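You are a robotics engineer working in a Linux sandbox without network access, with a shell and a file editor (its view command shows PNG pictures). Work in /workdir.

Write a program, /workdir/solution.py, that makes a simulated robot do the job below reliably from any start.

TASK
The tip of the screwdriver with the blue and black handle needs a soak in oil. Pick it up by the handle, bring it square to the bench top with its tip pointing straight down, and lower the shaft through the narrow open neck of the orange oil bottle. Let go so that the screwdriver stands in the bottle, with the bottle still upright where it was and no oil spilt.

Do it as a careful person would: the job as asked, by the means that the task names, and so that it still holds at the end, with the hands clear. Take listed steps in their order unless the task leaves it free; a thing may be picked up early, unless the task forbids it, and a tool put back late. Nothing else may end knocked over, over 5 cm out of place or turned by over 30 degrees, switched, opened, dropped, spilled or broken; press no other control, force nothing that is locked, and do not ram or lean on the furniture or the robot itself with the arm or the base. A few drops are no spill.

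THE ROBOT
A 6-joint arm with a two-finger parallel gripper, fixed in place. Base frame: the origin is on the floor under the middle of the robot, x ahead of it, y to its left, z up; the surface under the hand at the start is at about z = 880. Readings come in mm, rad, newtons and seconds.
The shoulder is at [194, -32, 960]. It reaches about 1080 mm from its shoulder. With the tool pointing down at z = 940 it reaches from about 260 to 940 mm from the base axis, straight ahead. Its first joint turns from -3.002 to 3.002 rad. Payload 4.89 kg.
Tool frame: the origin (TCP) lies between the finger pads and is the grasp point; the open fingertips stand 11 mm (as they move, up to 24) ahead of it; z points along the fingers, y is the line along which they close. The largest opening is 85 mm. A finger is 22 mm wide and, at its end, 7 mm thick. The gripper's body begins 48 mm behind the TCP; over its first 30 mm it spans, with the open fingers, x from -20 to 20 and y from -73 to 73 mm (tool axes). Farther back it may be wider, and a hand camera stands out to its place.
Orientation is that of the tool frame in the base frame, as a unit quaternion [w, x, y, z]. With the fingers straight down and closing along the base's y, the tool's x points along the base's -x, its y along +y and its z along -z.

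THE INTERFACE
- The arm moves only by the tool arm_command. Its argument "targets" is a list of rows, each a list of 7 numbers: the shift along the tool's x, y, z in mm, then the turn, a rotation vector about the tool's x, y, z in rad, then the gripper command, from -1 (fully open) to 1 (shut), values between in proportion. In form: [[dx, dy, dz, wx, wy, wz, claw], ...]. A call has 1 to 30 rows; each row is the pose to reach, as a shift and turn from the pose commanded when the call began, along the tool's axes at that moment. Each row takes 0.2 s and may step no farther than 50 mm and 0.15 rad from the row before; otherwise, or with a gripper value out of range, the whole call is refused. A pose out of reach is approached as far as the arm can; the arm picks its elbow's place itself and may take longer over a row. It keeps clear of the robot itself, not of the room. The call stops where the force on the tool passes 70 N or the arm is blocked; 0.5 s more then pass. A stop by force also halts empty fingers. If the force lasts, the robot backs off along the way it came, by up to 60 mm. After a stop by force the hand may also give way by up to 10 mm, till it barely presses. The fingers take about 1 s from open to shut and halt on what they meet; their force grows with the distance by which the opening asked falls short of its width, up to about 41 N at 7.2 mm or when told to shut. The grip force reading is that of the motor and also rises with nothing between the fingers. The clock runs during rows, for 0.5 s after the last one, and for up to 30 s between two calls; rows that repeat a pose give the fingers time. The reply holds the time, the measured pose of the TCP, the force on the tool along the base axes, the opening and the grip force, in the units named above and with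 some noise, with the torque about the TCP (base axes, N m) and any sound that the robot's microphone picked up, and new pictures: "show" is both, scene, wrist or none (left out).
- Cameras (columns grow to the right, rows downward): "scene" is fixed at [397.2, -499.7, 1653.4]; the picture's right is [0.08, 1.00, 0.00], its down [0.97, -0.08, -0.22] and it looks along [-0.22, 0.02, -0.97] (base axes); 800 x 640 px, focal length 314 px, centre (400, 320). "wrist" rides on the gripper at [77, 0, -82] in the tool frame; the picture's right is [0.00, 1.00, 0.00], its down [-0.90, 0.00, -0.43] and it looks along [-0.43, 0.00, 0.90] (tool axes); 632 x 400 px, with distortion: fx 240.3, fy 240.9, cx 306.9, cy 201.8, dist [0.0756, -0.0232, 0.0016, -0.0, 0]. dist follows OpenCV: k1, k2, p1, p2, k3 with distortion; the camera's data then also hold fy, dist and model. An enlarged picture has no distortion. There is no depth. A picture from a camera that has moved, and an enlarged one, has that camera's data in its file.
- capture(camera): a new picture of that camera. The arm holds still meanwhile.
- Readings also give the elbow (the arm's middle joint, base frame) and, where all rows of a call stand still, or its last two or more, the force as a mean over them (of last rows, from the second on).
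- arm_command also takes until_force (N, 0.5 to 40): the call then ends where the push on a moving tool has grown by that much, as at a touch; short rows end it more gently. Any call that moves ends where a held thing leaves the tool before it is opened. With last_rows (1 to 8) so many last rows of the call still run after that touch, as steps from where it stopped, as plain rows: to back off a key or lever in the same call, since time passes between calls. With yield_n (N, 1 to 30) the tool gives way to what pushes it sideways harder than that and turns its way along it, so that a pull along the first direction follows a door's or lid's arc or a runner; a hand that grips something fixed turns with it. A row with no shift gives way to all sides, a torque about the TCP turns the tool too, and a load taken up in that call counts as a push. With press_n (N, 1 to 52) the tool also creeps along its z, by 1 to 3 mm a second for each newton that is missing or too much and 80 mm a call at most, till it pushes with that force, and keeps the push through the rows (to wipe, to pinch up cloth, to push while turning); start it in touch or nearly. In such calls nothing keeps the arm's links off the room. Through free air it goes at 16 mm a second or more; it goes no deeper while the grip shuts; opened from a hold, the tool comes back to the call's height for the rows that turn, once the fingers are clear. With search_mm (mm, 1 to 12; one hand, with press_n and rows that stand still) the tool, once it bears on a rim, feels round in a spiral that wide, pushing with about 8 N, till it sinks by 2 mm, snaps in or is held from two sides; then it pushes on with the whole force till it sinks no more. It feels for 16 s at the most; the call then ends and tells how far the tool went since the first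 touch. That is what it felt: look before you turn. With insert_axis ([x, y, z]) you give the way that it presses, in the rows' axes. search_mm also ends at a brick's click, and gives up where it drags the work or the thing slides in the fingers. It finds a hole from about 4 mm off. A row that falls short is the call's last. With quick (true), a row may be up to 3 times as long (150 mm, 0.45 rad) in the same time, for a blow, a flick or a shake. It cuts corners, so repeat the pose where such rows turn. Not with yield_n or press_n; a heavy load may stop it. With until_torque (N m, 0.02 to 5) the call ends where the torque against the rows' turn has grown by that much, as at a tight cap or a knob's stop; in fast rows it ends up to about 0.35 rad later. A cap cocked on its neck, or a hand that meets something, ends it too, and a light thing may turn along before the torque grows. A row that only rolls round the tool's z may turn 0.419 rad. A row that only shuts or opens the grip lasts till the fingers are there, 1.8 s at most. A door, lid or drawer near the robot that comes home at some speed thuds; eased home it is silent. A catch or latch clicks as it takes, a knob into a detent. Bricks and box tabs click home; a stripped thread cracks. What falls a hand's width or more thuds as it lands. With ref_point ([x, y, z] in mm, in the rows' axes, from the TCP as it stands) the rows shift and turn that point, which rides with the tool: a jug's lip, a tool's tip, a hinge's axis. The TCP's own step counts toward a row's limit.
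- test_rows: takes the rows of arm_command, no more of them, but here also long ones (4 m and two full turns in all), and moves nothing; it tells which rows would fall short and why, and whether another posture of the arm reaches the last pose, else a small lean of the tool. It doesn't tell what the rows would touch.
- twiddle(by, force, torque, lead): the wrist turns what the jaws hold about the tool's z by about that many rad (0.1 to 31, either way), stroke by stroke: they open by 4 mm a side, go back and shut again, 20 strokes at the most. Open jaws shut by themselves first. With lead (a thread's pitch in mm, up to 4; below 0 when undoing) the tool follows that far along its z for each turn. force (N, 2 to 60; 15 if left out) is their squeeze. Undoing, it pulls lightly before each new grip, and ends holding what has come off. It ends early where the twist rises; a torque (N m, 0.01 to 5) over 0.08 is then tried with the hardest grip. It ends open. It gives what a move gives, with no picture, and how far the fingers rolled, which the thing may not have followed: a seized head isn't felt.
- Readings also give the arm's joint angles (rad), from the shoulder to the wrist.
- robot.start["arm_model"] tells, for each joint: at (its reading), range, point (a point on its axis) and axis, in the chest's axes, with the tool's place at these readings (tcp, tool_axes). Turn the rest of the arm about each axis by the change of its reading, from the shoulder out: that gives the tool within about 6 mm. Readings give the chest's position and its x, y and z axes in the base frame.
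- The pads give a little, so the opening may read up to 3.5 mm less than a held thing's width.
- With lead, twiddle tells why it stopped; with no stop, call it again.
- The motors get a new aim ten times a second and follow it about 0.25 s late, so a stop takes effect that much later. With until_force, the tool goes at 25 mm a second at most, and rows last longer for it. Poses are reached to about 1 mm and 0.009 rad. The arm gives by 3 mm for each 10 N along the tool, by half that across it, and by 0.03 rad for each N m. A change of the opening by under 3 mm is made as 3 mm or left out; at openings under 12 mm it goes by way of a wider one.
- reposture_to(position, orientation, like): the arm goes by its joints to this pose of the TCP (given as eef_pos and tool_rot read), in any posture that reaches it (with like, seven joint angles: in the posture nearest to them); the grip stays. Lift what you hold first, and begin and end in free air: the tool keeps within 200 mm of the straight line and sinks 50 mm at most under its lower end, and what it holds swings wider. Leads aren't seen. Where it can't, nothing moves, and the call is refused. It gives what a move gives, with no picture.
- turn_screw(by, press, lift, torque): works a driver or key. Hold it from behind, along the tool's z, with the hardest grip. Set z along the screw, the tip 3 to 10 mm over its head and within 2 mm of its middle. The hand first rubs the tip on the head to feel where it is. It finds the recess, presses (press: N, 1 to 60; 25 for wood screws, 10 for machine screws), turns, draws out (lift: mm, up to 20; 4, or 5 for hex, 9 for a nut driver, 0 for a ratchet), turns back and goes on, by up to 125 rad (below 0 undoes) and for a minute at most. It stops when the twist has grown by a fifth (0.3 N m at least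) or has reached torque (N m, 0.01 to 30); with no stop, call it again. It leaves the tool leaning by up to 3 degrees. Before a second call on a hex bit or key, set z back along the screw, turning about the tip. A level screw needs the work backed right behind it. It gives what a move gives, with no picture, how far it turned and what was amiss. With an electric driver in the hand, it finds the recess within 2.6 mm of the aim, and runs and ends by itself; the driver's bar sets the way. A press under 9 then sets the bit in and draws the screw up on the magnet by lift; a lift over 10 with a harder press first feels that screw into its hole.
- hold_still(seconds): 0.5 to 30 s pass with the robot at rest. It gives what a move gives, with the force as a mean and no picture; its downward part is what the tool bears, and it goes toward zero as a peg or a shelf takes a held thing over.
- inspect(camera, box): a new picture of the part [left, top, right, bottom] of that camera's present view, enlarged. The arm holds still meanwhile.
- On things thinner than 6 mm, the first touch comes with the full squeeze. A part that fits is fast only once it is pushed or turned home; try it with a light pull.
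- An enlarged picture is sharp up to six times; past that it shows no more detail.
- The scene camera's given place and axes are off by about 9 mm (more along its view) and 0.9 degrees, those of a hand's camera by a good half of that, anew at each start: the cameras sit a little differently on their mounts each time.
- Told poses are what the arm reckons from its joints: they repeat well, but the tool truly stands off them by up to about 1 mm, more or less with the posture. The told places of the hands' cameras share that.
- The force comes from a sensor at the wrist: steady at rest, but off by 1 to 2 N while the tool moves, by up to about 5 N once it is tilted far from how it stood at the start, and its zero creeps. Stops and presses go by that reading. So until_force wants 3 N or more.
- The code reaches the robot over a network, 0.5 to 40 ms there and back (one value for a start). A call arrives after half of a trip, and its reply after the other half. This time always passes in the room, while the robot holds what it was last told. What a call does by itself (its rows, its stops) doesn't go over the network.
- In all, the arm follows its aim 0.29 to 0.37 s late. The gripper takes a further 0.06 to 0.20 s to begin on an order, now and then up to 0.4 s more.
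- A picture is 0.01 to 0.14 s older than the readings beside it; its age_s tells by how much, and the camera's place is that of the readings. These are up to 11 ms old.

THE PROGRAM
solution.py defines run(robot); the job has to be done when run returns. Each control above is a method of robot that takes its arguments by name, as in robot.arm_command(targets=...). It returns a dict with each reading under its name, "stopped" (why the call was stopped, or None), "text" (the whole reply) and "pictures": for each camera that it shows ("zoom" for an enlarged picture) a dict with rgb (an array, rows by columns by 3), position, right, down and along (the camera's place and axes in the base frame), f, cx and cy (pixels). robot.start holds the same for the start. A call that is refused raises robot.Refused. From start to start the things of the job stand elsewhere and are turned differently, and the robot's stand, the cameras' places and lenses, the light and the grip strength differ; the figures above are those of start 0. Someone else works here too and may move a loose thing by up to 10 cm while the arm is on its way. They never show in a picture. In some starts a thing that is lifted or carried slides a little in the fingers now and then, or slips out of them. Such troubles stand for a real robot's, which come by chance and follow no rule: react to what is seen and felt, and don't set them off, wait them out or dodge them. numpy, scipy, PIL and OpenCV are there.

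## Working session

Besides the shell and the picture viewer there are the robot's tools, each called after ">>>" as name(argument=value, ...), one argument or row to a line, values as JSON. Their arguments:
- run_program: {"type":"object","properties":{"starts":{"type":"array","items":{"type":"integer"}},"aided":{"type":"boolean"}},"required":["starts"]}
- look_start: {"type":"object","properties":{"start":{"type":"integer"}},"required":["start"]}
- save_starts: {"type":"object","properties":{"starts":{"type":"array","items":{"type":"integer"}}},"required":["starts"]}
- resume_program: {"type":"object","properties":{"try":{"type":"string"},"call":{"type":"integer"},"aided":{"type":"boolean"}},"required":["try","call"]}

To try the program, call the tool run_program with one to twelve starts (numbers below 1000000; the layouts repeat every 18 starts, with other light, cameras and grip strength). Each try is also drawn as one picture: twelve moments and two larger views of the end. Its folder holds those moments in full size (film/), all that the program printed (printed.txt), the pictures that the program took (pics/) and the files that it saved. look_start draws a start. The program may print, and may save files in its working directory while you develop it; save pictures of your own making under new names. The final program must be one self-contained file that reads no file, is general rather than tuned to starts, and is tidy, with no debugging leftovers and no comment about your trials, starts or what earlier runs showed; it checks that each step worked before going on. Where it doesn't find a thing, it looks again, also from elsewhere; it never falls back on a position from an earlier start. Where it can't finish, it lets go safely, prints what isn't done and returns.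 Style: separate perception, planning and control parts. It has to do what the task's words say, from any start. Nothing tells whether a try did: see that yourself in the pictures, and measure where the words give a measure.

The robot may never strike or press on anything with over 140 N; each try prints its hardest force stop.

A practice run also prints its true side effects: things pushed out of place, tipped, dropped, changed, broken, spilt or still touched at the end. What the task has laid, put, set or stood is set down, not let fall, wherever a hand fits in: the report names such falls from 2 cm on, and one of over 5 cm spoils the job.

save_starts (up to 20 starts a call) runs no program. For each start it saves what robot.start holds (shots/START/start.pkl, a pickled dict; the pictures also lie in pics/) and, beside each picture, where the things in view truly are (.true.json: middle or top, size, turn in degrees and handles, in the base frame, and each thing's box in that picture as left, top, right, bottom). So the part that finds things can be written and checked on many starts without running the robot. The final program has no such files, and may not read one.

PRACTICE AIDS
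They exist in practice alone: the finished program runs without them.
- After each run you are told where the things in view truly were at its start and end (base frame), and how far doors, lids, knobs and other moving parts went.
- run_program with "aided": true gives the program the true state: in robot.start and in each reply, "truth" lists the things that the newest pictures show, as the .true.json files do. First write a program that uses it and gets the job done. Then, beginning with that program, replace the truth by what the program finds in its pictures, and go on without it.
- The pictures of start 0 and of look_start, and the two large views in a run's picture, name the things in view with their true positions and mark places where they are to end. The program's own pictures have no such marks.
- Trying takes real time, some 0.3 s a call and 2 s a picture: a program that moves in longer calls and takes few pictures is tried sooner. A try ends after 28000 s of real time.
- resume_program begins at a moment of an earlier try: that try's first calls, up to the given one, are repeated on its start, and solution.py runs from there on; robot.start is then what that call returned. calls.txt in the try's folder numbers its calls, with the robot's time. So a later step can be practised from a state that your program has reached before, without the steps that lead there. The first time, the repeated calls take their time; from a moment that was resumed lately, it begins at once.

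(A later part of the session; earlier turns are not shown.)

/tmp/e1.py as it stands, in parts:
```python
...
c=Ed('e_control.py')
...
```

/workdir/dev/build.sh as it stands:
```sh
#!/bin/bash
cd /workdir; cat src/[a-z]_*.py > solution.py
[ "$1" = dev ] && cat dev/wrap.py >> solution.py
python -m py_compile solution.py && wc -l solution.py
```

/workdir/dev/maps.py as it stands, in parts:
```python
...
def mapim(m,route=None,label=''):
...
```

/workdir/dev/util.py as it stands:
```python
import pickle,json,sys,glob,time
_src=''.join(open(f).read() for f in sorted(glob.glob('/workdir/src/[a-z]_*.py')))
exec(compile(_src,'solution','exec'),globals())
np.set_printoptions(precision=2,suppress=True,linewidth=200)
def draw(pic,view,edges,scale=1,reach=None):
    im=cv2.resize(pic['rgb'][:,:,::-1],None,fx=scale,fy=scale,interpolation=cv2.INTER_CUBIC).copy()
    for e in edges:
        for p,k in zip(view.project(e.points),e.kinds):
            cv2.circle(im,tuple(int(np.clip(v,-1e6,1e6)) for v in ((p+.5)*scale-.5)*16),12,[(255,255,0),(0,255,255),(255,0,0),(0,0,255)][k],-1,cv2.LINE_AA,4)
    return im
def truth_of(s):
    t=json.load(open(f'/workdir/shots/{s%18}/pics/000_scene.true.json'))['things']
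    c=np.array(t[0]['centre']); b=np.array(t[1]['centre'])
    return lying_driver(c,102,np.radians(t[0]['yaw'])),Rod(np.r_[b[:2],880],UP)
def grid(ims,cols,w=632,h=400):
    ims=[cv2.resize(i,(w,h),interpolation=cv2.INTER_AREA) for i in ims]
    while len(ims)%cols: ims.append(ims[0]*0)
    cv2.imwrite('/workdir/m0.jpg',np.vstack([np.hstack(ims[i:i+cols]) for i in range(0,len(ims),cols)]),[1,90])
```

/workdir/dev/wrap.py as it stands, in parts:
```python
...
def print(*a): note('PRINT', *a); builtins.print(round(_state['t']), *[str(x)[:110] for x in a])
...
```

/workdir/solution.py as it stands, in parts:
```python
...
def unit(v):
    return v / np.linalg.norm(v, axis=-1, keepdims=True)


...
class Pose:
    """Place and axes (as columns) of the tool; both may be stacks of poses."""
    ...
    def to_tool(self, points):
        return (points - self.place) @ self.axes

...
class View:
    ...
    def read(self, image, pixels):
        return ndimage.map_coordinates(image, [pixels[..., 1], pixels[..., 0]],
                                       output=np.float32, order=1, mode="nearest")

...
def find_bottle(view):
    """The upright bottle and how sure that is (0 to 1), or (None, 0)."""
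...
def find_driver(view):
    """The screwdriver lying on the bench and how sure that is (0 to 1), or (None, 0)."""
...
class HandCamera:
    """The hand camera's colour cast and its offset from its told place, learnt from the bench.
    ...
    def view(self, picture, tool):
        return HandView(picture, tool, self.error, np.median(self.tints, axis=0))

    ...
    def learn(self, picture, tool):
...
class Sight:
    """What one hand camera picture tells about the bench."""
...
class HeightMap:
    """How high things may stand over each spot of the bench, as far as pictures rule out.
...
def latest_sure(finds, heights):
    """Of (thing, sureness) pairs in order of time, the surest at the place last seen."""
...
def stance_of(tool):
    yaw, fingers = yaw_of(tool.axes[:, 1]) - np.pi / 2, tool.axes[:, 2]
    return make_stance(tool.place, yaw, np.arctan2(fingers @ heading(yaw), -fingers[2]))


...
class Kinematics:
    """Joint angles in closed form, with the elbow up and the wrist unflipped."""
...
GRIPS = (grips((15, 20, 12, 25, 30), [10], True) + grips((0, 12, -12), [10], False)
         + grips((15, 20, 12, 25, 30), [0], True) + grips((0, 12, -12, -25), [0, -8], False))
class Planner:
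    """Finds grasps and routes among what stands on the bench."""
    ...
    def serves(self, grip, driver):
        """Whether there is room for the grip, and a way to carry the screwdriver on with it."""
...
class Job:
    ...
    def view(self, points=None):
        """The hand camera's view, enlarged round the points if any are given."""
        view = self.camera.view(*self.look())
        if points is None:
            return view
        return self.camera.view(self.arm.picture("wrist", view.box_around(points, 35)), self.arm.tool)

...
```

>>> run_program(
  starts=[1008,1009,1010,1011,1012,1013,1014,1015,1016,1017,1018,1019],
)

```text
start 1008: the program ran to its end; ended at 53 s after 46 calls; force stops 0; side effects: none; picture: runs/024_start1008/film.png
truly, at the start (base frame, mm): cross screwdriver middle [328.0, -517.0, 895.0], turned 119.0 degrees; oil bottle middle [507.0, -299.0, 927.0], turned 129.0 degrees; safety goggles middle [224.0, -691.0, 917.0], turned -135.0 degrees; insulating tape middle [106.0, -813.0, 889.0], turned -45.0 degrees
truly, at the end (base frame, mm): cross screwdriver middle [498.0, -297.0, 986.0], turned -80.0 degrees; oil bottle middle [507.0, -299.0, 927.0], turned 129.0 degrees; spares bin middle [592.0, -521.0, 942.0], turned -135.0 degrees; nozzle cap middle [651.0, -268.0, 899.0], turned -45.0 degrees; 6 mm hex key middle [600.0, -145.0, 883.0], turned 125.0 degrees; tape measure middle [479.0, -690.0, 913.0], turned -125.0 degrees; oil can middle [804.0, -365.0, 973.0], turned -105.0 degrees; 5 mm hex key middle [647.0, -105.0, 883.0], turned 125.0 degrees
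The screwdriver stands in the bottle.

start 1009: the program ran to its end; ended at 134 s after 120 calls; force stops 0; side effects: none; picture: runs/024_start1009/film.png
truly, at the start (base frame, mm): cross screwdriver middle [61.0, -574.0, 895.0], turned 137.0 degrees; oil bottle middle [427.0, -253.0, 927.0], turned 151.0 degrees
truly, at the end (base frame, mm): cross screwdriver middle [419.0, -245.0, 986.0], turned 7.0 degrees; oil bottle middle [427.0, -253.0, 927.0], turned 150.0 degrees; nozzle cap middle [651.0, -269.0, 899.0], turned -45.0 degrees; spares bin middle [592.0, -521.0, 942.0], turned -135.0 degrees; 6 mm hex key middle [606.0, -150.0, 883.0], turned 125.0 degrees
Starting over: the screwdriver slipped out of the fingers.
The screwdriver stands in the bottle.

start 1010: the program ran to its end; ended at 99 s after 85 calls; force stops 0; side effects: none; picture: runs/024_start1010/film.png
truly, at the start (base frame, mm): cross screwdriver middle [373.0, -224.0, 895.0], turned 132.0 degrees; oil bottle middle [588.0, 69.0, 927.0], turned -72.0 degrees; 6 mm hex key middle [701.0, -3.0, 883.0], turned 125.0 degrees
truly, at the end (base frame, mm): cross screwdriver middle [579.0, 64.0, 986.0], turned -35.0 degrees; oil bottle middle [588.0, 69.0, 927.0], turned -72.0 degrees; 6 mm hex key middle [701.0, -3.0, 883.0], turned 125.0 degrees; 5 mm hex key middle [748.0, 36.0, 883.0], turned 125.0 degrees; nozzle cap middle [651.0, -268.0, 899.0], turned -45.0 degrees; 4 mm hex key middle [796.0, 75.0, 882.0], turned 125.0 degrees; bench grinder wheels middle [974.0, -82.0, 1005.0], turned to 0.0 degrees (shut 0.0, open 180.0); vice jaw middle [779.0, 310.0, 950.0], slid to -0.0 (shut 0.0, open 80.0)
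truly, parts that move: bench grinder wheels turns from 0 (shut) to 180 (open) degrees: 0 at the start, 0 to 0 on the way, 0 at the end; vice jaw slides from 0 (shut) to 80 (open) mm: -0 at the start, -0 to -0 on the way, -0 at the end; bench grinder switch turns from -7 (shut) to 7 (open) degrees: -7 at the start, -7 to -7 on the way, -7 at the end; vice screw bar turns from 0 (shut) to 200 (open) degrees: -0 at the start, -0 to -0 on the way, -0 at the end
The screwdriver stands in the bottle.

start 1011: the program ran to its end; ended at 52 s after 46 calls; force stops 0; side effects: none; picture: runs/024_start1011/film.png
truly, at the start (base frame, mm): cross screwdriver middle [404.0, -162.0, 895.0], turned 100.0 degrees; oil bottle middle [519.0, -310.0, 927.0], turned 134.0 degrees; 6 mm hex key middle [682.0, -21.0, 883.0], turned 125.0 degrees
truly, at the end (base frame, mm): cross screwdriver middle [525.0, -301.0, 986.0], turned -176.0 degrees; oil bottle middle [519.0, -310.0, 927.0], turned 134.0 degrees; nozzle cap middle [651.0, -268.0, 899.0], turned -45.0 degrees; 6 mm hex key middle [682.0, -21.0, 883.0], turned 125.0 degrees; spares bin middle [592.0, -521.0, 942.0], turned -135.0 degrees; oil can middle [804.0, -365.0, 973.0], turned -105.0 degrees; 5 mm hex key middle [729.0, 18.0, 883.0], turned 125.0 degrees
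truly, parts that move: right workbench drawer slides from 0 (shut) to 385 (open) mm: 0 at the start, 0 to 0 on the way, 0 at the end; left workbench drawer slides from 0 (shut) to 385 (open) mm: 0 at the start, 0 to 0 on the way, 0 at the end
The screwdriver stands in the bottle.

start 1012: the program ran to its end; ended at 53 s after 46 calls; force stops 0; side effects: none; picture: runs/024_start1012/film.png
truly, at the start (base frame, mm): cross screwdriver middle [447.0, -352.0, 895.0], turned -176.0 degrees; oil bottle middle [483.0, -97.0, 927.0], turned -62.0 degrees
truly, at the end (base frame, mm): cross screwdriver middle [474.0, -96.0, 986.0], turned -58.0 degrees; oil bottle middle [483.0, -97.0, 927.0], turned -62.0 degrees; nozzle cap middle [615.0, -304.0, 899.0], turned -45.0 degrees; 6 mm hex key middle [654.0, -50.0, 883.0], turned 125.0 degrees; 5 mm hex key middle [701.0, -11.0, 883.0], turned 125.0 degrees
truly, parts that move: bench grinder wheels turns from 0 (shut) to 180 (open) degrees: 0 at the start, 0 to 0 on the way, 0 at the end; bench grinder switch turns from -7 (shut) to 7 (open) degrees: -7 at the start, -7 to -7 on the way, -7 at the end
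The screwdriver stands in the bottle.

start 1013: the program ran to its end; ended at 61 s after 47 calls; force stops 0; side effects: none; picture: runs/024_start1013/film.png
truly, at the start (base frame, mm): cross screwdriver middle [101.0, -507.0, 895.0], turned 39.0 degrees; oil bottle middle [590.0, -329.0, 927.0], turned -98.0 degrees; 6 mm hex key middle [554.0, -150.0, 883.0], turned 125.0 degrees
truly, at the end (base frame, mm): cross screwdriver middle [597.0, -322.0, 986.0], turned 173.0 degrees; oil bottle middle [590.0, -329.0, 927.0], turned -98.0 degrees; nozzle cap middle [651.0, -269.0, 899.0], turned -45.0 degrees; 6 mm hex key middle [554.0, -150.0, 883.0], turned 125.0 degrees; 5 mm hex key middle [601.0, -111.0, 883.0], turned 125.0 degrees; 4 mm hex key middle [649.0, -73.0, 882.0], turned 125.0 degrees; oil can middle [804.0, -365.0, 973.0], turned -105.0 degrees; spares bin middle [592.0, -521.0, 942.0], turned -135.0 degrees; bench grinder plug middle [925.0, -402.0, 1080.0], turned -135.0 degrees
truly, parts that move: bench grinder wheels turns from 0 (shut) to 180 (open) degrees: 0 at the start, 0 to 0 on the way, 0 at the end; bench grinder switch turns from -7 (shut) to 7 (open) degrees: -7 at the start, -7 to -7 on the way, -7 at the end
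The screwdriver stands in the bottle.

start 1014: the program ran to its end; ended at 54 s after 46 calls; force stops 0; side effects: none; picture: runs/024_start1014/film.png
truly, at the start (base frame, mm): cross screwdriver middle [398.0, -235.0, 895.0], turned -146.0 degrees; oil bottle middle [718.0, -118.0, 927.0], turned -36.0 degrees; nozzle cap middle [615.0, -233.0, 899.0], turned -45.0 degrees; 6 mm hex key middle [682.0, 49.0, 883.0], turned 125.0 degrees; 5 mm hex key middle [729.0, 88.0, 883.0], turned 125.0 degrees; bench grinder wheels middle [938.0, -47.0, 1005.0], turned to 0.0 degrees (shut 0.0, open 180.0); 4 mm hex key middle [777.0, 127.0, 882.0], turned 125.0 degrees; oil can middle [769.0, -330.0, 973.0], turned -105.0 degrees; bench grinder switch middle [885.0, 6.0, 908.0], turned to -7.0 degrees (shut -7.0, open 7.0)
truly, at the end (base frame, mm): cross screwdriver middle [711.0, -111.0, 986.0], turned -109.0 degrees; oil bottle middle [718.0, -118.0, 927.0], turned -36.0 degrees; nozzle cap middle [615.0, -233.0, 899.0], turned -45.0 degrees; 6 mm hex key middle [682.0, 49.0, 883.0], turned 125.0 degrees; oil can middle [769.0, -330.0, 973.0], turned -105.0 degrees; bench grinder wheels middle [938.0, -47.0, 1005.0], turned to 0.0 degrees (shut 0.0, open 180.0); bench grinder plug middle [890.0, -366.0, 1080.0], turned -135.0 degrees; 5 mm hex key middle [729.0, 88.0, 883.0], turned 125.0 degrees; bench grinder switch middle [885.0, 6.0, 908.0], turned to -7.0 degrees (shut -7.0, open 7.0); 4 mm hex key middle [777.0, 127.0, 882.0], turned 125.0 degrees; bench grinder cord middle [909.0, -287.0, 919.0]; spares bin middle [557.0, -486.0, 942.0], turned -135.0 degrees
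truly, parts that move: bench grinder wheels turns from 0 (shut) to 180 (open) degrees: 0 at the start, 0 to 0 on the way, 0 at the end; bench grinder switch turns from -7 (shut) to 7 (open) degrees: -7 at the start, -7 to -7 on the way, -7 at the end
The screwdriver stands in the bottle.

start 1015: the program ran to its end; ended at 59 s after 49 calls; force stops 0; side effects: none; picture: runs/024_start1015/film.png
truly, at the start (base frame, mm): cross screwdriver middle [371.0, -433.0, 895.0], turned -1.0 degrees; oil bottle middle [330.0, -245.0, 927.0], turned 121.0 degrees
truly, at the end (base frame, mm): cross screwdriver middle [335.0, -253.0, 986.0], turned 60.0 degrees; oil bottle middle [330.0, -245.0, 927.0], turned 121.0 degrees; nozzle cap middle [651.0, -268.0, 899.0], turned -45.0 degrees; 6 mm hex key middle [605.0, -99.0, 883.0], turned 125.0 degrees; spares bin middle [592.0, -521.0, 942.0], turned -135.0 degrees
The screwdriver stands in the bottle.

start 1016: the program ran to its end; ended at 143 s after 119 calls; force stops 0; side effects: none; picture: runs/024_start1016/film.png
truly, at the start (base frame, mm): cross screwdriver middle [304.0, -385.0, 895.0], turned 26.0 degrees; oil bottle middle [734.0, -156.0, 927.0], turned 134.0 degrees
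truly, at the end (base frame, mm): cross screwdriver middle [729.0, -148.0, 986.0], turned -136.0 degrees; oil bottle middle [734.0, -156.0, 927.0], turned 134.0 degrees; nozzle cap middle [651.0, -269.0, 899.0], turned -45.0 degrees; 6 mm hex key middle [685.0, -19.0, 883.0], turned 125.0 degrees; 5 mm hex key middle [732.0, 20.0, 883.0], turned 125.0 degrees; oil can middle [804.0, -365.0, 973.0], turned -105.0 degrees; bench grinder plug middle [925.0, -402.0, 1080.0], turned -135.0 degrees; bench grinder wheels middle [974.0, -83.0, 1005.0], turned to 0.0 degrees (shut 0.0, open 180.0); 4 mm hex key middle [780.0, 59.0, 882.0], turned 125.0 degrees; bench grinder switch middle [920.0, -29.0, 908.0], turned to -7.0 degrees (shut -7.0, open 7.0); bench grinder cord middle [944.0, -323.0, 919.0]
truly, parts that move: bench grinder wheels turns from 0 (shut) to 180 (open) degrees: 0 at the start, 0 to 0 on the way, 0 at the end; bench grinder switch turns from -7 (shut) to 7 (open) degrees: -7 at the start, -7 to -7 on the way, -7 at the end
Starting over: the screwdriver slipped out of the fingers.
Starting over: the screwdriver slipped out of the fingers.
The screwdriver stands in the bottle.

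start 1017: the program ran to its end; ended at 100 s after 86 calls; force stops 0; side effects: none; picture: runs/024_start1017/film.png
truly, at the start (base frame, mm): cross screwdriver middle [172.0, -500.0, 895.0], turned 84.0 degrees; oil bottle middle [500.0, -228.0, 927.0], turned -12.0 degrees
truly, at the end (base frame, mm): cross screwdriver middle [506.0, -222.0, 986.0], turned 179.0 degrees; oil bottle middle [500.0, -228.0, 927.0], turned -12.0 degrees; 6 mm hex key middle [702.0, -72.0, 883.0], turned 125.0 degrees; nozzle cap middle [651.0, -339.0, 899.0], turned -45.0 degrees; 5 mm hex key middle [749.0, -33.0, 883.0], turned 125.0 degrees
The screwdriver stands in the bottle.

start 1018: the program ran to its end; ended at 64 s after 47 calls; force stops 0; side effects: none; picture: runs/024_start1018/film.png
truly, at the start (base frame, mm): cross screwdriver middle [318.0, -426.0, 895.0], turned 76.0 degrees; oil bottle middle [634.0, -140.0, 927.0], turned -117.0 degrees
truly, at the end (base frame, mm): cross screwdriver middle [638.0, -133.0, 986.0], turned -175.0 degrees; oil bottle middle [634.0, -140.0, 927.0], turned -117.0 degrees; 6 mm hex key middle [716.0, -59.0, 883.0], turned 125.0 degrees; 5 mm hex key middle [763.0, -20.0, 883.0], turned 125.0 degrees; 4 mm hex key middle [810.0, 19.0, 882.0], turned 125.0 degrees; nozzle cap middle [651.0, -339.0, 899.0], turned -45.0 degrees; vice jaw middle [779.0, 240.0, 950.0], slid to -0.0 (shut 0.0, open 80.0); bench grinder switch middle [920.0, -100.0, 908.0], turned to -7.0 degrees (shut -7.0, open 7.0); bench grinder wheels middle [974.0, -153.0, 1005.0], turned to 0.0 degrees (shut 0.0, open 180.0)
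truly, parts that move: bench grinder wheels turns from 0 (shut) to 180 (open) degrees: 0 at the start, 0 to 0 on the way, 0 at the end; right workbench drawer slides from 0 (shut) to 385 (open) mm: 0 at the start, 0 to 0 on the way, 0 at the end; bench grinder switch turns from -7 (shut) to 7 (open) degrees: -7 at the start, -7 to -7 on the way, -7 at the end; left workbench drawer slides from 0 (shut) to 385 (open) mm: 0 at the start, 0 to 0 on the way, 0 at the end; vice jaw slides from 0 (shut) to 80 (open) mm: -0 at the start, -0 to -0 on the way, -0 at the end; vice screw bar turns from 0 (shut) to 200 (open) degrees: -0 at the start, -0 to -0 on the way, -0 at the end
The screwdriver stands in the bottle.

start 1019: the program ran to its end; ended at 98 s after 85 calls; force stops 0; side effects: none; picture: runs/024_start1019/film.png
truly, at the start (base frame, mm): cross screwdriver middle [159.0, -377.0, 895.0], turned -123.0 degrees; oil bottle middle [442.0, -307.0, 927.0], turned -21.0 degrees; safety goggles middle [189.0, -726.0, 917.0], turned -135.0 degrees; spares bin middle [557.0, -556.0, 942.0], turned -135.0 degrees
truly, at the end (base frame, mm): cross screwdriver middle [432.0, -308.0, 986.0], turned -55.0 degrees; oil bottle middle [442.0, -307.0, 927.0], turned -21.0 degrees; spares bin middle [557.0, -556.0, 942.0], turned -135.0 degrees; nozzle cap middle [615.0, -304.0, 899.0], turned -45.0 degrees; tape measure middle [443.0, -726.0, 913.0], turned -125.0 degrees; oil can middle [769.0, -400.0, 973.0], turned -105.0 degrees
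The screwdriver stands in the bottle.
```

View /workdir/runs/024_start1011/film.png

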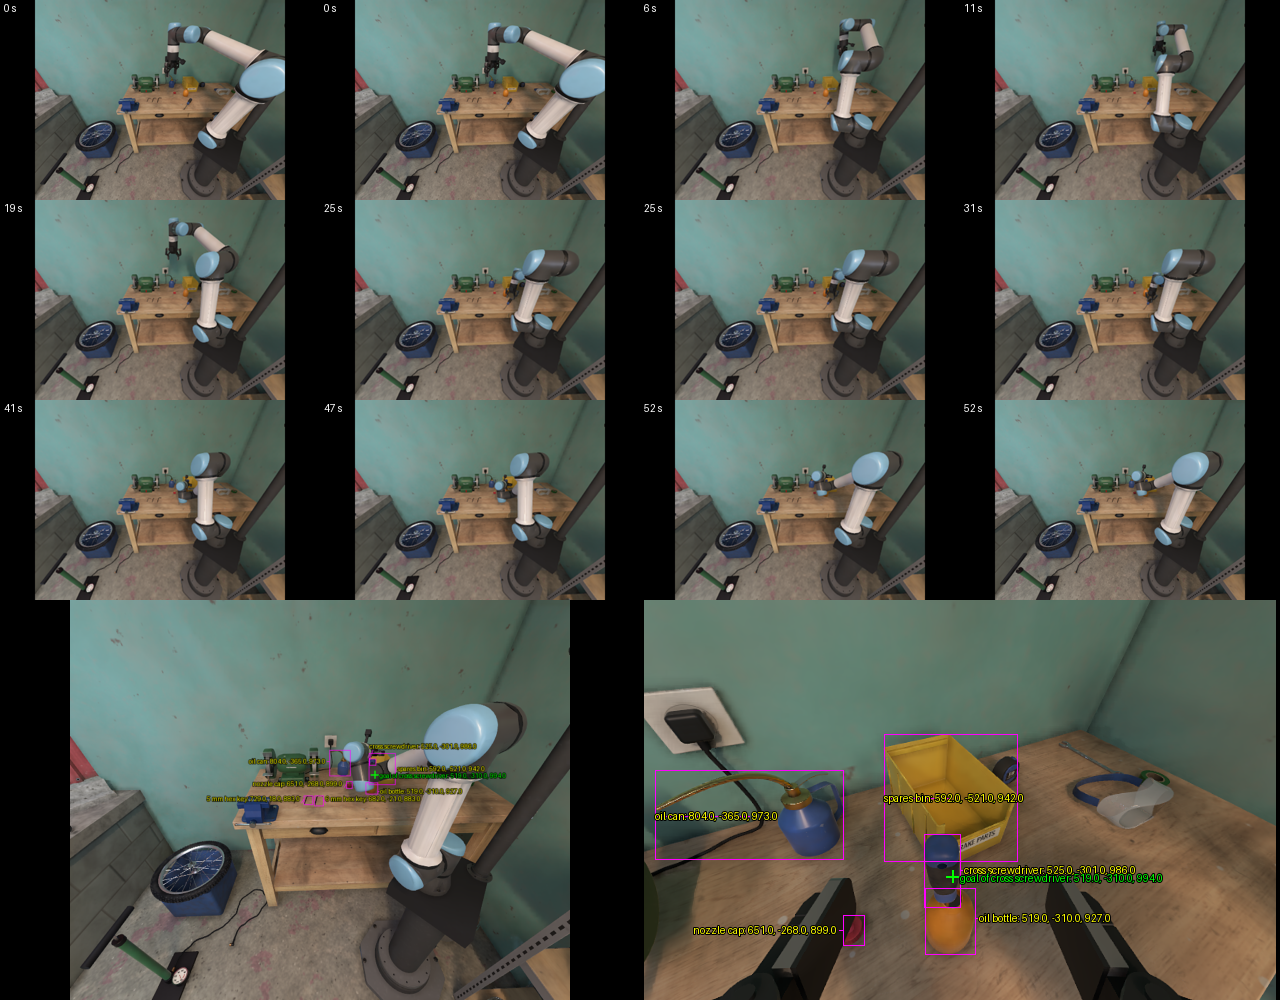

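```bash
cd /workdir && ls runs/024_start1011 runs/024_start1011/film; ls runs/024_start1011/pics | tail -4; cat > dev/ends.py <<'E'
import sys,glob,cv2,numpy as np
ims=[]
for d in sorted(glob.glob(sys.argv[1])):
    f=sorted(glob.glob(d+'/pics/*wrist.png'))[-1]; w=cv2.imread(f)
    film=cv2.imread(d+'/film.png'); big=film[600:,:640]
    im=np.vstack([cv2.resize(big,(400,250),interpolation=cv2.INTER_AREA),cv2.resize(w[100:,100:532],(400,250),interpolation=cv2.INTER_AREA)])
    im=np.hstack([cv2.resize(film[600:,640:],(300,188),interpolation=cv2.INTER_AREA),cv2.resize(w[100:,166:466],(188,188),interpolation=cv2.INTER_AREA)])
    cv2.putText(im,d.split('start')[1],(4,16),0,.6,(0,0,255),2); ims.append(im)
while len(ims)%3: ims.append(ims[0]*0)
cv2.imwrite('m0.jpg',np.vstack([np.hstack(ims[i:i+3]) for i in range(0,len(ims),3)]),[1,90])
E
python dev/ends.py 'runs/024_*'
```

```text
runs/024_start1011:
calls.txt
film
film.png
pics
printed.txt
solution.py

runs/024_start1011/film:
00_0s.png
01_0s.png
02_6s.png
03_11s.png
04_19s.png
05_25s.png
06_25s.png
07_31s.png
08_41s.png
09_47s.png
10_52s.png
11_52s.png
043_wrist.json
043_wrist.png
052_wrist.json
052_wrist.png
```

View /workdir/m0.jpg

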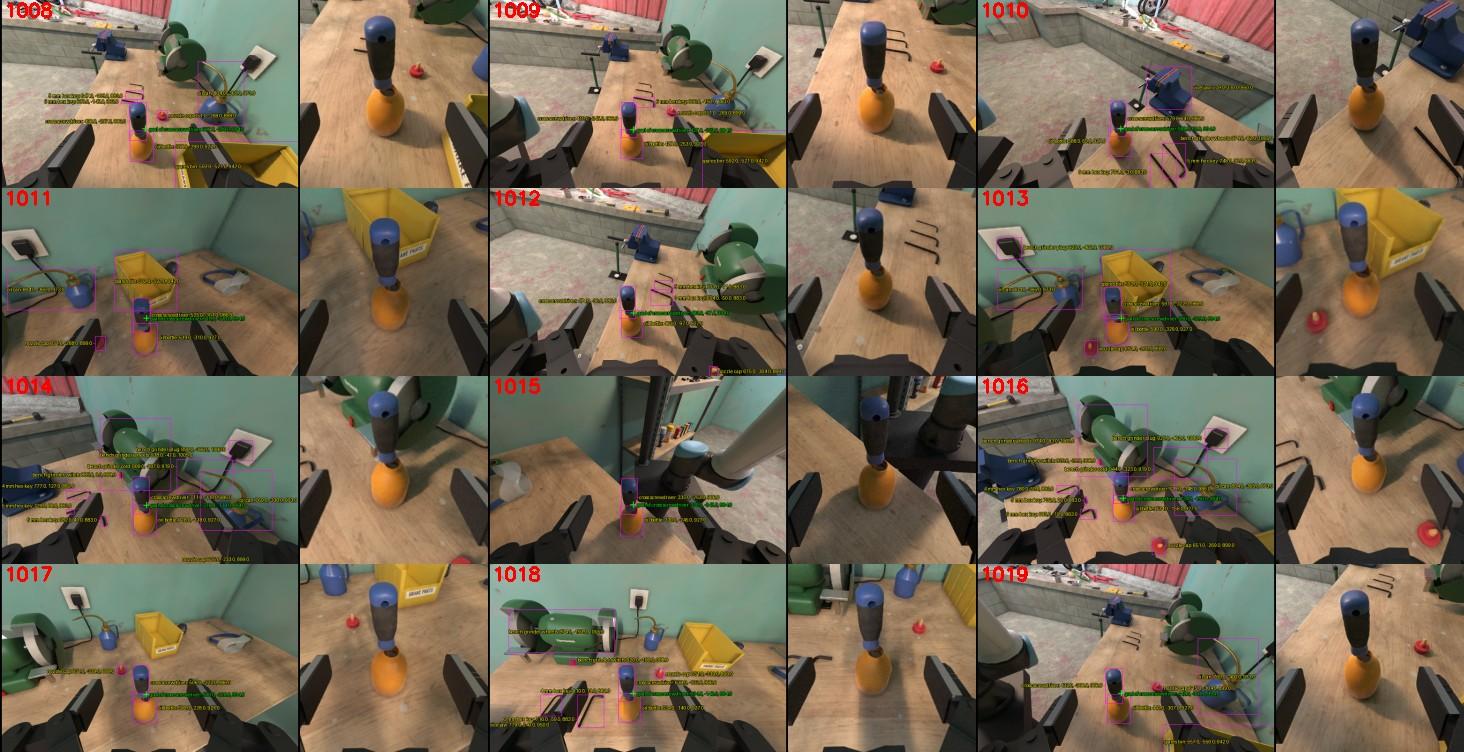

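>>> run_program(
  starts=[1020,1021,1022,1023,1024,1025,20011,31337,47123,58002,69999,77777],
)

```text
start 1020: the program ran to its end; ended at 106 s after 88 calls; force stops 0; side effects: none; picture: runs/025_start1020/film.png
truly, at the start (base frame, mm): cross screwdriver middle [49.0, -564.0, 895.0], turned 109.0 degrees; oil bottle middle [368.0, -249.0, 927.0], turned -106.0 degrees
truly, at the end (base frame, mm): cross screwdriver middle [358.0, -245.0, 986.0], turned -78.0 degrees; oil bottle middle [368.0, -249.0, 927.0], turned -106.0 degrees; nozzle cap middle [615.0, -304.0, 899.0], turned -45.0 degrees; 6 mm hex key middle [580.0, -195.0, 883.0], turned 125.0 degrees; spares bin middle [557.0, -556.0, 942.0], turned -135.0 degrees
Starting over: the screwdriver slipped out of the fingers.
The screwdriver stands in the bottle.

start 1021: the program ran to its end; ended at 52 s after 46 calls; force stops 0; side effects: none; picture: runs/025_start1021/film.png
truly, at the start (base frame, mm): cross screwdriver middle [226.0, -435.0, 895.0], turned 145.0 degrees; oil bottle middle [412.0, -196.0, 927.0], turned 165.0 degrees; 6 mm hex key middle [650.0, -125.0, 883.0], turned 125.0 degrees; 5 mm hex key middle [697.0, -86.0, 883.0], turned 125.0 degrees; 4 mm hex key middle [745.0, -47.0, 882.0], turned 125.0 degrees; nozzle cap middle [651.0, -339.0, 899.0], turned -45.0 degrees
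truly, at the end (base frame, mm): cross screwdriver middle [402.0, -194.0, 986.0], turned -76.0 degrees; oil bottle middle [412.0, -196.0, 927.0], turned 165.0 degrees; nozzle cap middle [651.0, -339.0, 899.0], turned -45.0 degrees
The screwdriver stands in the bottle.

start 1022: the program ran to its end; ended at 57 s after 53 calls; force stops 0; side effects: none; picture: runs/025_start1022/film.png
truly, at the start (base frame, mm): cross screwdriver middle [165.0, -483.0, 895.0], turned -22.0 degrees; oil bottle middle [315.0, -289.0, 927.0], turned 19.0 degrees; safety goggles middle [189.0, -726.0, 917.0], turned -135.0 degrees
truly, at the end (base frame, mm): cross screwdriver middle [325.0, -294.0, 986.0], turned 99.0 degrees; oil bottle middle [315.0, -289.0, 927.0], turned 19.0 degrees; nozzle cap middle [615.0, -304.0, 899.0], turned -45.0 degrees; spares bin middle [556.0, -556.0, 942.0], turned -135.0 degrees; oil can middle [769.0, -401.0, 973.0], turned -105.0 degrees
The screwdriver stands in the bottle.

start 1023: the program ran to its end; ended at 57 s after 53 calls; force stops 0; side effects: none; picture: runs/025_start1023/film.png
truly, at the start (base frame, mm): cross screwdriver middle [195.0, -428.0, 895.0], turned -30.0 degrees; oil bottle middle [443.0, -273.0, 927.0], turned 118.0 degrees; safety goggles middle [189.0, -726.0, 917.0], turned -135.0 degrees
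truly, at the end (base frame, mm): cross screwdriver middle [434.0, -274.0, 986.0], turned -57.0 degrees; oil bottle middle [443.0, -273.0, 927.0], turned 118.0 degrees; nozzle cap middle [615.0, -304.0, 899.0], turned -45.0 degrees; spares bin middle [557.0, -556.0, 942.0], turned -135.0 degrees; oil can middle [769.0, -400.0, 973.0], turned -105.0 degrees
The screwdriver stands in the bottle.

start 1024: the program ran to its end; ended at 90 s after 58 calls; force stops 0; side effects: none; picture: runs/025_start1024/film.png
truly, at the start (base frame, mm): cross screwdriver middle [43.0, -629.0, 895.0], turned -81.0 degrees; oil bottle middle [481.0, -365.0, 927.0], turned 22.0 degrees
truly, at the end (base frame, mm): cross screwdriver middle [471.0, -363.0, 986.0], turned -63.0 degrees; oil bottle middle [481.0, -365.0, 927.0], turned 22.0 degrees; spares bin middle [627.0, -556.0, 942.0], turned -135.0 degrees; tape measure middle [514.0, -726.0, 913.0], turned -125.0 degrees; nozzle cap middle [686.0, -304.0, 899.0], turned -45.0 degrees; safety goggles middle [260.0, -726.0, 917.0], turned -135.0 degrees; 6 mm hex key middle [592.0, -183.0, 883.0], turned 125.0 degrees
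truly, parts that move: bench grinder wheels turns from 0 (shut) to 180 (open) degrees: 0 at the start, 0 to 0 on the way, 0 at the end
The screwdriver stands in the bottle.

start 1025: the program ran to its end; ended at 51 s after 46 calls; force stops 0; side effects: none; picture: runs/025_start1025/film.png
truly, at the start (base frame, mm): cross screwdriver middle [224.0, -448.0, 895.0], turned -95.0 degrees; oil bottle middle [492.0, -262.0, 927.0], turned 108.0 degrees; safety goggles middle [224.0, -691.0, 917.0], turned -135.0 degrees
truly, at the end (base frame, mm): cross screwdriver middle [481.0, -262.0, 986.0], turned -53.0 degrees; oil bottle middle [492.0, -262.0, 927.0], turned 108.0 degrees; spares bin middle [592.0, -521.0, 942.0], turned -135.0 degrees; nozzle cap middle [651.0, -268.0, 899.0], turned -45.0 degrees; oil can middle [804.0, -365.0, 973.0], turned -105.0 degrees
The screwdriver stands in the bottle.

start 20011: the program ran to its end; ended at 55 s after 46 calls; force stops 0; side effects: none; picture: runs/025_start20011/film.png
truly, at the start (base frame, mm): cross screwdriver middle [226.0, -435.0, 895.0], turned 145.0 degrees; oil bottle middle [412.0, -196.0, 927.0], turned 165.0 degrees
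truly, at the end (base frame, mm): cross screwdriver middle [403.0, -192.0, 986.0], turned -82.0 degrees; oil bottle middle [412.0, -196.0, 927.0], turned 165.0 degrees; nozzle cap middle [651.0, -339.0, 899.0], turned -45.0 degrees
The screwdriver stands in the bottle.

start 31337: the program ran to its end; ended at 90 s after 81 calls; force stops 0; side effects: none; picture: runs/025_start31337/film.png
truly, at the start (base frame, mm): cross screwdriver middle [224.0, -448.0, 895.0], turned -95.0 degrees; oil bottle middle [492.0, -262.0, 927.0], turned 108.0 degrees; safety goggles middle [224.0, -691.0, 917.0], turned -135.0 degrees
truly, at the end (base frame, mm): cross screwdriver middle [483.0, -259.0, 986.0], turned -68.0 degrees; oil bottle middle [492.0, -262.0, 927.0], turned 108.0 degrees; spares bin middle [592.0, -521.0, 942.0], turned -135.0 degrees; nozzle cap middle [651.0, -268.0, 899.0], turned -45.0 degrees; oil can middle [804.0, -365.0, 973.0], turned -105.0 degrees; tape measure middle [479.0, -690.0, 913.0], turned -125.0 degrees
Starting over: the screwdriver slipped out of the fingers.
The screwdriver stands in the bottle.

start 47123: the program ran to its end; ended at 129 s after 119 calls; force stops 0; side effects: none; picture: runs/025_start47123/film.png
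truly, at the start (base frame, mm): cross screwdriver middle [224.0, -448.0, 895.0], turned -95.0 degrees; oil bottle middle [492.0, -262.0, 927.0], turned 108.0 degrees; nozzle cap middle [651.0, -268.0, 899.0], turned -45.0 degrees
truly, at the end (base frame, mm): cross screwdriver middle [482.0, -261.0, 986.0], turned -52.0 degrees; oil bottle middle [492.0, -262.0, 927.0], turned 108.0 degrees; spares bin middle [592.0, -521.0, 942.0], turned -135.0 degrees; nozzle cap middle [651.0, -268.0, 899.0], turned -45.0 degrees; oil can middle [804.0, -365.0, 973.0], turned -105.0 degrees; tape measure middle [479.0, -690.0, 913.0], turned -125.0 degrees
Starting over: the screwdriver slipped out of the fingers.
Starting over: the screwdriver slipped out of the fingers.
The screwdriver stands in the bottle.

start 58002: the program ran to its end; ended at 90 s after 84 calls; force stops 0; side effects: none; picture: runs/025_start58002/film.png
truly, at the start (base frame, mm): cross screwdriver middle [398.0, -235.0, 895.0], turned -146.0 degrees; oil bottle middle [718.0, -118.0, 927.0], turned -36.0 degrees; spares bin middle [557.0, -486.0, 942.0], turned -135.0 degrees; safety goggles middle [189.0, -655.0, 917.0], turned -135.0 degrees; nozzle cap middle [615.0, -233.0, 899.0], turned -45.0 degrees
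truly, at the end (base frame, mm): cross screwdriver middle [712.0, -110.0, 986.0], turned -144.0 degrees; oil bottle middle [718.0, -118.0, 927.0], turned -36.0 degrees; nozzle cap middle [615.0, -233.0, 899.0], turned -45.0 degrees; 6 mm hex key middle [682.0, 49.0, 883.0], turned 125.0 degrees; bench grinder wheels middle [938.0, -47.0, 1005.0], turned to 0.0 degrees (shut 0.0, open 180.0); oil can middle [769.0, -330.0, 973.0], turned -105.0 degrees; bench grinder plug middle [890.0, -366.0, 1080.0], turned -135.0 degrees; 5 mm hex key middle [729.0, 88.0, 883.0], turned 125.0 degrees; bench grinder switch middle [885.0, 6.0, 908.0], turned to -7.0 degrees (shut -7.0, open 7.0); 4 mm hex key middle [777.0, 127.0, 882.0], turned 125.0 degrees; bench grinder cord middle [909.0, -287.0, 919.0]; spares bin middle [557.0, -486.0, 942.0], turned -135.0 degrees
truly, parts that move: bench grinder wheels turns from 0 (shut) to 180 (open) degrees: 0 at the start, 0 to 0 on the way, 0 at the end; bench grinder switch turns from -7 (shut) to 7 (open) degrees: -7 at the start, -7 to -7 on the way, -7 at the end
Starting over: the screwdriver slipped out of the fingers.
The screwdriver stands in the bottle.

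start 69999: the program ran to its end; ended at 103 s after 96 calls; force stops 0; side effects: none; picture: runs/025_start69999/film.png
truly, at the start (base frame, mm): cross screwdriver middle [195.0, -428.0, 895.0], turned -30.0 degrees; oil bottle middle [443.0, -273.0, 927.0], turned 118.0 degrees
truly, at the end (base frame, mm): cross screwdriver middle [447.0, -283.0, 986.0], turned 49.0 degrees; oil bottle middle [443.0, -273.0, 927.0], turned 118.0 degrees; nozzle cap middle [615.0, -304.0, 899.0], turned -45.0 degrees; oil can middle [769.0, -400.0, 973.0], turned -105.0 degrees; spares bin middle [557.0, -556.0, 942.0], turned -135.0 degrees; bench grinder plug middle [890.0, -437.0, 1080.0], turned -135.0 degrees; 6 mm hex key middle [675.0, -29.0, 883.0], turned 125.0 degrees; bench grinder cord middle [909.0, -358.0, 919.0]
The screwdriver stands in the bottle.

start 77777: the program ran to its end; ended at 54 s after 46 calls; force stops 0; side effects: none; picture: runs/025_start77777/film.png
truly, at the start (base frame, mm): cross screwdriver middle [224.0, -448.0, 895.0], turned -95.0 degrees; oil bottle middle [492.0, -262.0, 927.0], turned 108.0 degrees; spares bin middle [592.0, -521.0, 942.0], turned -135.0 degrees
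truly, at the end (base frame, mm): cross screwdriver middle [481.0, -262.0, 986.0], turned -57.0 degrees; oil bottle middle [492.0, -262.0, 927.0], turned 108.0 degrees; spares bin middle [592.0, -521.0, 942.0], turned -135.0 degrees; nozzle cap middle [651.0, -268.0, 899.0], turned -45.0 degrees; tape measure middle [479.0, -690.0, 913.0], turned -125.0 degrees; oil can middle [804.0, -365.0, 973.0], turned -105.0 degrees
The screwdriver stands in the bottle.
```

```bash
cd /workdir && cut -c1-130 runs/025_start1024/calls.txt | head -70
```

```text
1 0.0 s capture
2 0.2 s capture
3 1.1 s test_rows
4 3.8 s arm_command
5 3.8 s capture
6 4.0 s test_rows
7 5.9 s arm_command
8 5.9 s capture
9 6.1 s test_rows
10 7.8 s arm_command
11 7.8 s capture
12 10.2 s test_rows
13 12.9 s arm_command
14 13.0 s capture
15 13.2 s test_rows
16 15.3 s arm_command
17 15.3 s capture
18 15.6 s capture
19 18.7 s test_rows
20 25.4 s arm_command
21 28.4 s arm_command
22 28.4 s capture
23 29.8 s test_rows
24 36.5 s arm_command
25 38.0 s arm_command
26 38.0 s capture
27 39.3 s test_rows
28 45.0 s arm_command
29 45.0 s capture
30 46.3 s test_rows
31 51.6 s arm_command
32 51.7 s capture
33 53.0 s test_rows
34 54.3 s arm_command
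35 57.2 s arm_command
36 57.3 s capture
37 58.7 s test_rows
38 60.2 s arm_command
39 60.2 s capture
40 63.8 s arm_command
41 64.8 s arm_command
42 64.8 s capture
43 66.5 s arm_command
44 66.6 s test_rows
45 70.7 s arm_command
46 70.7 s capture
47 70.8 s inspect
48 76.9 s arm_command
49 76.9 s capture
50 78.5 s arm_command
51 80.3 s arm_command
52 81.6 s arm_command
53 83.0 s arm_command
54 84.3 s arm_command
55 86.6 s arm_command
56 88.1 s hold_still
57 88.2 s capture
58 89.7 s arm_command
```

```bash
cd /workdir && cp solution.py dev/final_v1.py && bash dev/build.sh dev && cat dev/remap.py
```

```text
1566 solution.py
exec(open('dev/util.py').read()); exec(open('dev/maps.py').read().split('\n',1)[1].split("if __name__")[0])
import re
def toolof(r):
    w,x,y,z = r['tool_rot']; return Pose(np.array(r['eef_pos'],float), Rotation.from_quat([x,y,z,w]).as_matrix())
def shots_of(run,k=0):
    """wrist shots that went into map k (back to the survey's start)"""
    st,L=pickle.load(open(f'runs/{run}/trace.pkl','rb')); last=st; shots=[]; n=0; prev=None
    for name,kw,r in L:
        if name=='map':
            if n==k: break
            n+=1; continue
        if name=='route': continue
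        if 'eef_pos' in r: last=r
        if name=='capture':
            if kw['camera']=='scene': shots=shots[-1:]
            elif last['eef_pos'][2]>1000 and last['opening']>45: shots.append((r['pictures']['wrist'],toolof(last)))
    return st,shots,r
def rebuild(run,k=0):
    st,shots,m=shots_of(run,k); cam=HandCamera()
    ms=re.findall(r'mount \[([^\]]*)\] \[([^\]]*)\]',open(f'runs/{run}/notes.txt').read())
    cam.error=np.r_[np.array(ms[k][0].split(),float),np.radians(np.array(ms[k][1].split(),float))]
    cam.tints=[View(p).tint for p,_ in shots]
    views=[cam.view(*s) for s in shots]; K=Kinematics(st)
    sights=[Sight(v,find_driver(v)[0],find_bottle(v)[0]) for v in views]
    H=HeightMap(sights,K.column); d=m['driver'] and Rod(**m['driver']); b=m['bottle'] and Rod(**m['bottle'])
    P=Planner(K); P.heights,P.bottle,P.eye=H,b,views[0].eye
    return H,P,d,b,sights,m
if __name__=='__main__':
    ims=[]
    for a in sys.argv[1:]:
        run,_,k=a.partition(':'); t0=time.time(); H,P,d,b,S,m=rebuild(run,int(k or 0))
        g=next(P.picks(d),None) if d and b else None; route=None
        if g:
            s=g[0].stance(d); held=d.in_tool(pose_of(s)); route=(P.routes_to_bottle(s,held) if g[1] else P.routes_to_free_spot(s,held,g[0]))[0]
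        lab=a+(' %d %d %d %s %s z%d'%(round(np.degrees(g[0].lean)),g[0].opening,g[0].margin,'B'*g[0].backward,'direct' if g[1] else 'relay',route[:,2].max()) if g else ' NONE')
        print(lab,len(S)); ims.append(mapim(dict(m,height=H.height,inset=H.inset),route,lab))
    grid(ims,3,560,492)
```

>>> run_program(
  starts=[1024],
  aided=true,
)

```text
start 1024: the program ran to its end; ended at 58 s after 46 calls; force stops 0; side effects: none; picture: runs/026_start1024/film.png
truly, at the start (base frame, mm): cross screwdriver middle [43.0, -629.0, 895.0], turned -81.0 degrees; oil bottle middle [481.0, -365.0, 927.0], turned 22.0 degrees
truly, at the end (base frame, mm): cross screwdriver middle [473.0, -361.0, 986.0], turned -82.0 degrees; oil bottle middle [481.0, -365.0, 927.0], turned 22.0 degrees; spares bin middle [627.0, -556.0, 942.0], turned -135.0 degrees; tape measure middle [514.0, -726.0, 913.0], turned -125.0 degrees; nozzle cap middle [686.0, -304.0, 899.0], turned -45.0 degrees; safety goggles middle [260.0, -726.0, 917.0], turned -135.0 degrees; 6 mm hex key middle [592.0, -183.0, 883.0], turned 125.0 degrees
58 The screwdriver stands in the bottle.
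```

```bash
cd /workdir && cp dev/final_v1.py solution.py && cat runs/025_start1024/pics/001_wrist.json | head -c 700; ls runs/025_start1024/pics | xargs; cat > dev/replay.py <<'E'
exec(open('dev/util.py').read()); exec(open('dev/maps.py').read().split('\n',1)[1].split("if __name__")[0])
def load(f):
    j=json.load(open(f[:-4]+'.json')); j['rgb']=cv2.imread(f)[...,::-1].copy(); return j
def campose(p): return Pose(np.array(p['position'],float),unit(np.array([p[k] for k in('right','down','along')])).T)
def toolof(r):
    w,x,y,z=r['tool_rot']; return Pose(np.array(r['eef_pos'],float),Rotation.from_quat([x,y,z,w]).as_matrix())
def shots_from(run,st):
    t0=toolof(st); c0=campose(st['pictures']['wrist']); R=t0.axes.T@c0.axes; e=t0.to_tool(c0.place); out=[]
    for f in sorted(glob.glob(f'runs/{run}/pics/*_wrist.png')):
        if '/000_' in f: continue
        p=load(f); c=campose(p); A=Rotation.from_matrix(c.axes@R.T).as_matrix(); out.append((p,Pose(c.place-A@e,A)))
    return out
if __name__=='__main__':
    st,_=pickle.load(open('runs/026_start1024/trace.pkl','rb')); shots=shots_from('025_start1024',st)
    cam=HandCamera()
    for s in shots[:6]: cam.learn(*s)
    P=Planner(Kinematics(st)); ims=[]
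    for n in range(7,12):
        views=[cam.view(*s) for s in shots[:n]]; finds=[(find_driver(v),find_bottle(v)) for v in views]
        S=[Sight(v,d[0],b[0]) for v,(d,b) in zip(views,finds)]; H=HeightMap(S,P.kinematics.column)
        d,b=(latest_sure(f,H) for f in zip(*finds)); P.heights,P.bottle,P.eye=H,b,views[0].eye
        ok=[(round(np.degrees(g.lean)),g.opening,g.margin,g.direct) for g in GRIPS if d and b and P.serves(g,d)]
        print(n,stance_of(shots[n-1][1]),[round(float(f[0][1]),2) for f in finds],[round(float(f[1][1]),2) for f in finds],ok[:3],len(ok))
        ims.append(mapim(dict(height=H.height,inset=H.inset,driver=d and vars(d),bottle=b and vars(b)),None,str(n)))
    ims=ims[:3]+[v for v in (shots[k][0]['rgb'][...,::-1].copy() for k in (1,5,6))]
    grid(ims,3,560,492)
E
python dev/replay.py
```

```text
{"position": [267.4, -304.7, 1338.4], "right": [0.0016, 1.0, 0.0001], "down": [0.9023, -0.0016, 0.4312], "along": [0.4312, -0.0006, -0.9023], "f": 240.3, "cx": 306.9, "cy": 201.8, "fy": 240.9, "dist": [0.0756, -0.0232, 0.0016, -0.0, 0], "model": "radial", "age_s": 0.038}000_scene.json 000_scene.png 000_wrist.json 000_wrist.png 001_wrist.json 001_wrist.png 002_scene.json 002_scene.png 005_wrist.json 005_wrist.png 009_wrist.json 009_wrist.png 012_wrist.json 012_wrist.png 016_wrist.json 016_wrist.png 019_wrist.json 019_wrist.png 020_wrist.json 020_wrist.png 026_wrist.json 026_wrist.png 031_wrist.json 031_wrist.png 035_wrist.json 035_wrist.png 039_wrist.json 039_wrist.png 044_wrist.json 044_wrist.png 047_wrist.json 047_wrist.png 051_wrist.json 051_wrist.png 056_wrist.json 056_wrist.png 057_zoom.json 057_zoom.png 060_wrist.json 060_wrist.png 070_wrist.json 070_wrist.png
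7 [ 320.86 -614.88 1310.66   -3.38   -0.2 ] [0.0, 0.98, 0.93, 0.77, 0.0, 0.99, 0.99] [0.72, 0.86, 0.74, 0.81, 0.62, 0.83, 0.82] [] 0
8 [ 610.47   32.64 1310.77   -4.03   -0.2 ] [0.0, 0.98, 0.93, 0.77, 0.0, 0.99, 0.99, 0.0] [0.72, 0.86, 0.74, 0.81, 0.62, 0.83, 0.82, 0.79] [] 0
9 [ 704.46 -190.41 1309.74   -2.49   -0.2 ] [0.0, 0.98, 0.93, 0.77, 0.0, 0.99, 0.99, 0.0, 0.0] [0.72, 0.86, 0.74, 0.81, 0.62, 0.83, 0.82, 0.79, 0.79] [] 0
10 [ 480.31 -128.57 1308.92    0.9    -0.2 ] [0.0, 0.98, 0.93, 0.77, 0.0, 0.99, 0.99, 0.0, 0.0, 0.0] [0.72, 0.86, 0.74, 0.81, 0.62, 0.83, 0.82, 0.79, 0.79, 0.82] [] 0
11 [ 385.29 -479.06 1310.54   -2.18   -0.2 ] [0.0, 0.98, 0.93, 0.77, 0.0, 0.99, 0.99, 0.0, 0.0, 0.0, 0.0] [0.72, 0.86, 0.74, 0.81, 0.62, 0.83, 0.82, 0.79, 0.79, 0.82, 0.74] [(15, 62, 10, True), (15, 48, 10, True), (0, 62, 10, False)] 42
```

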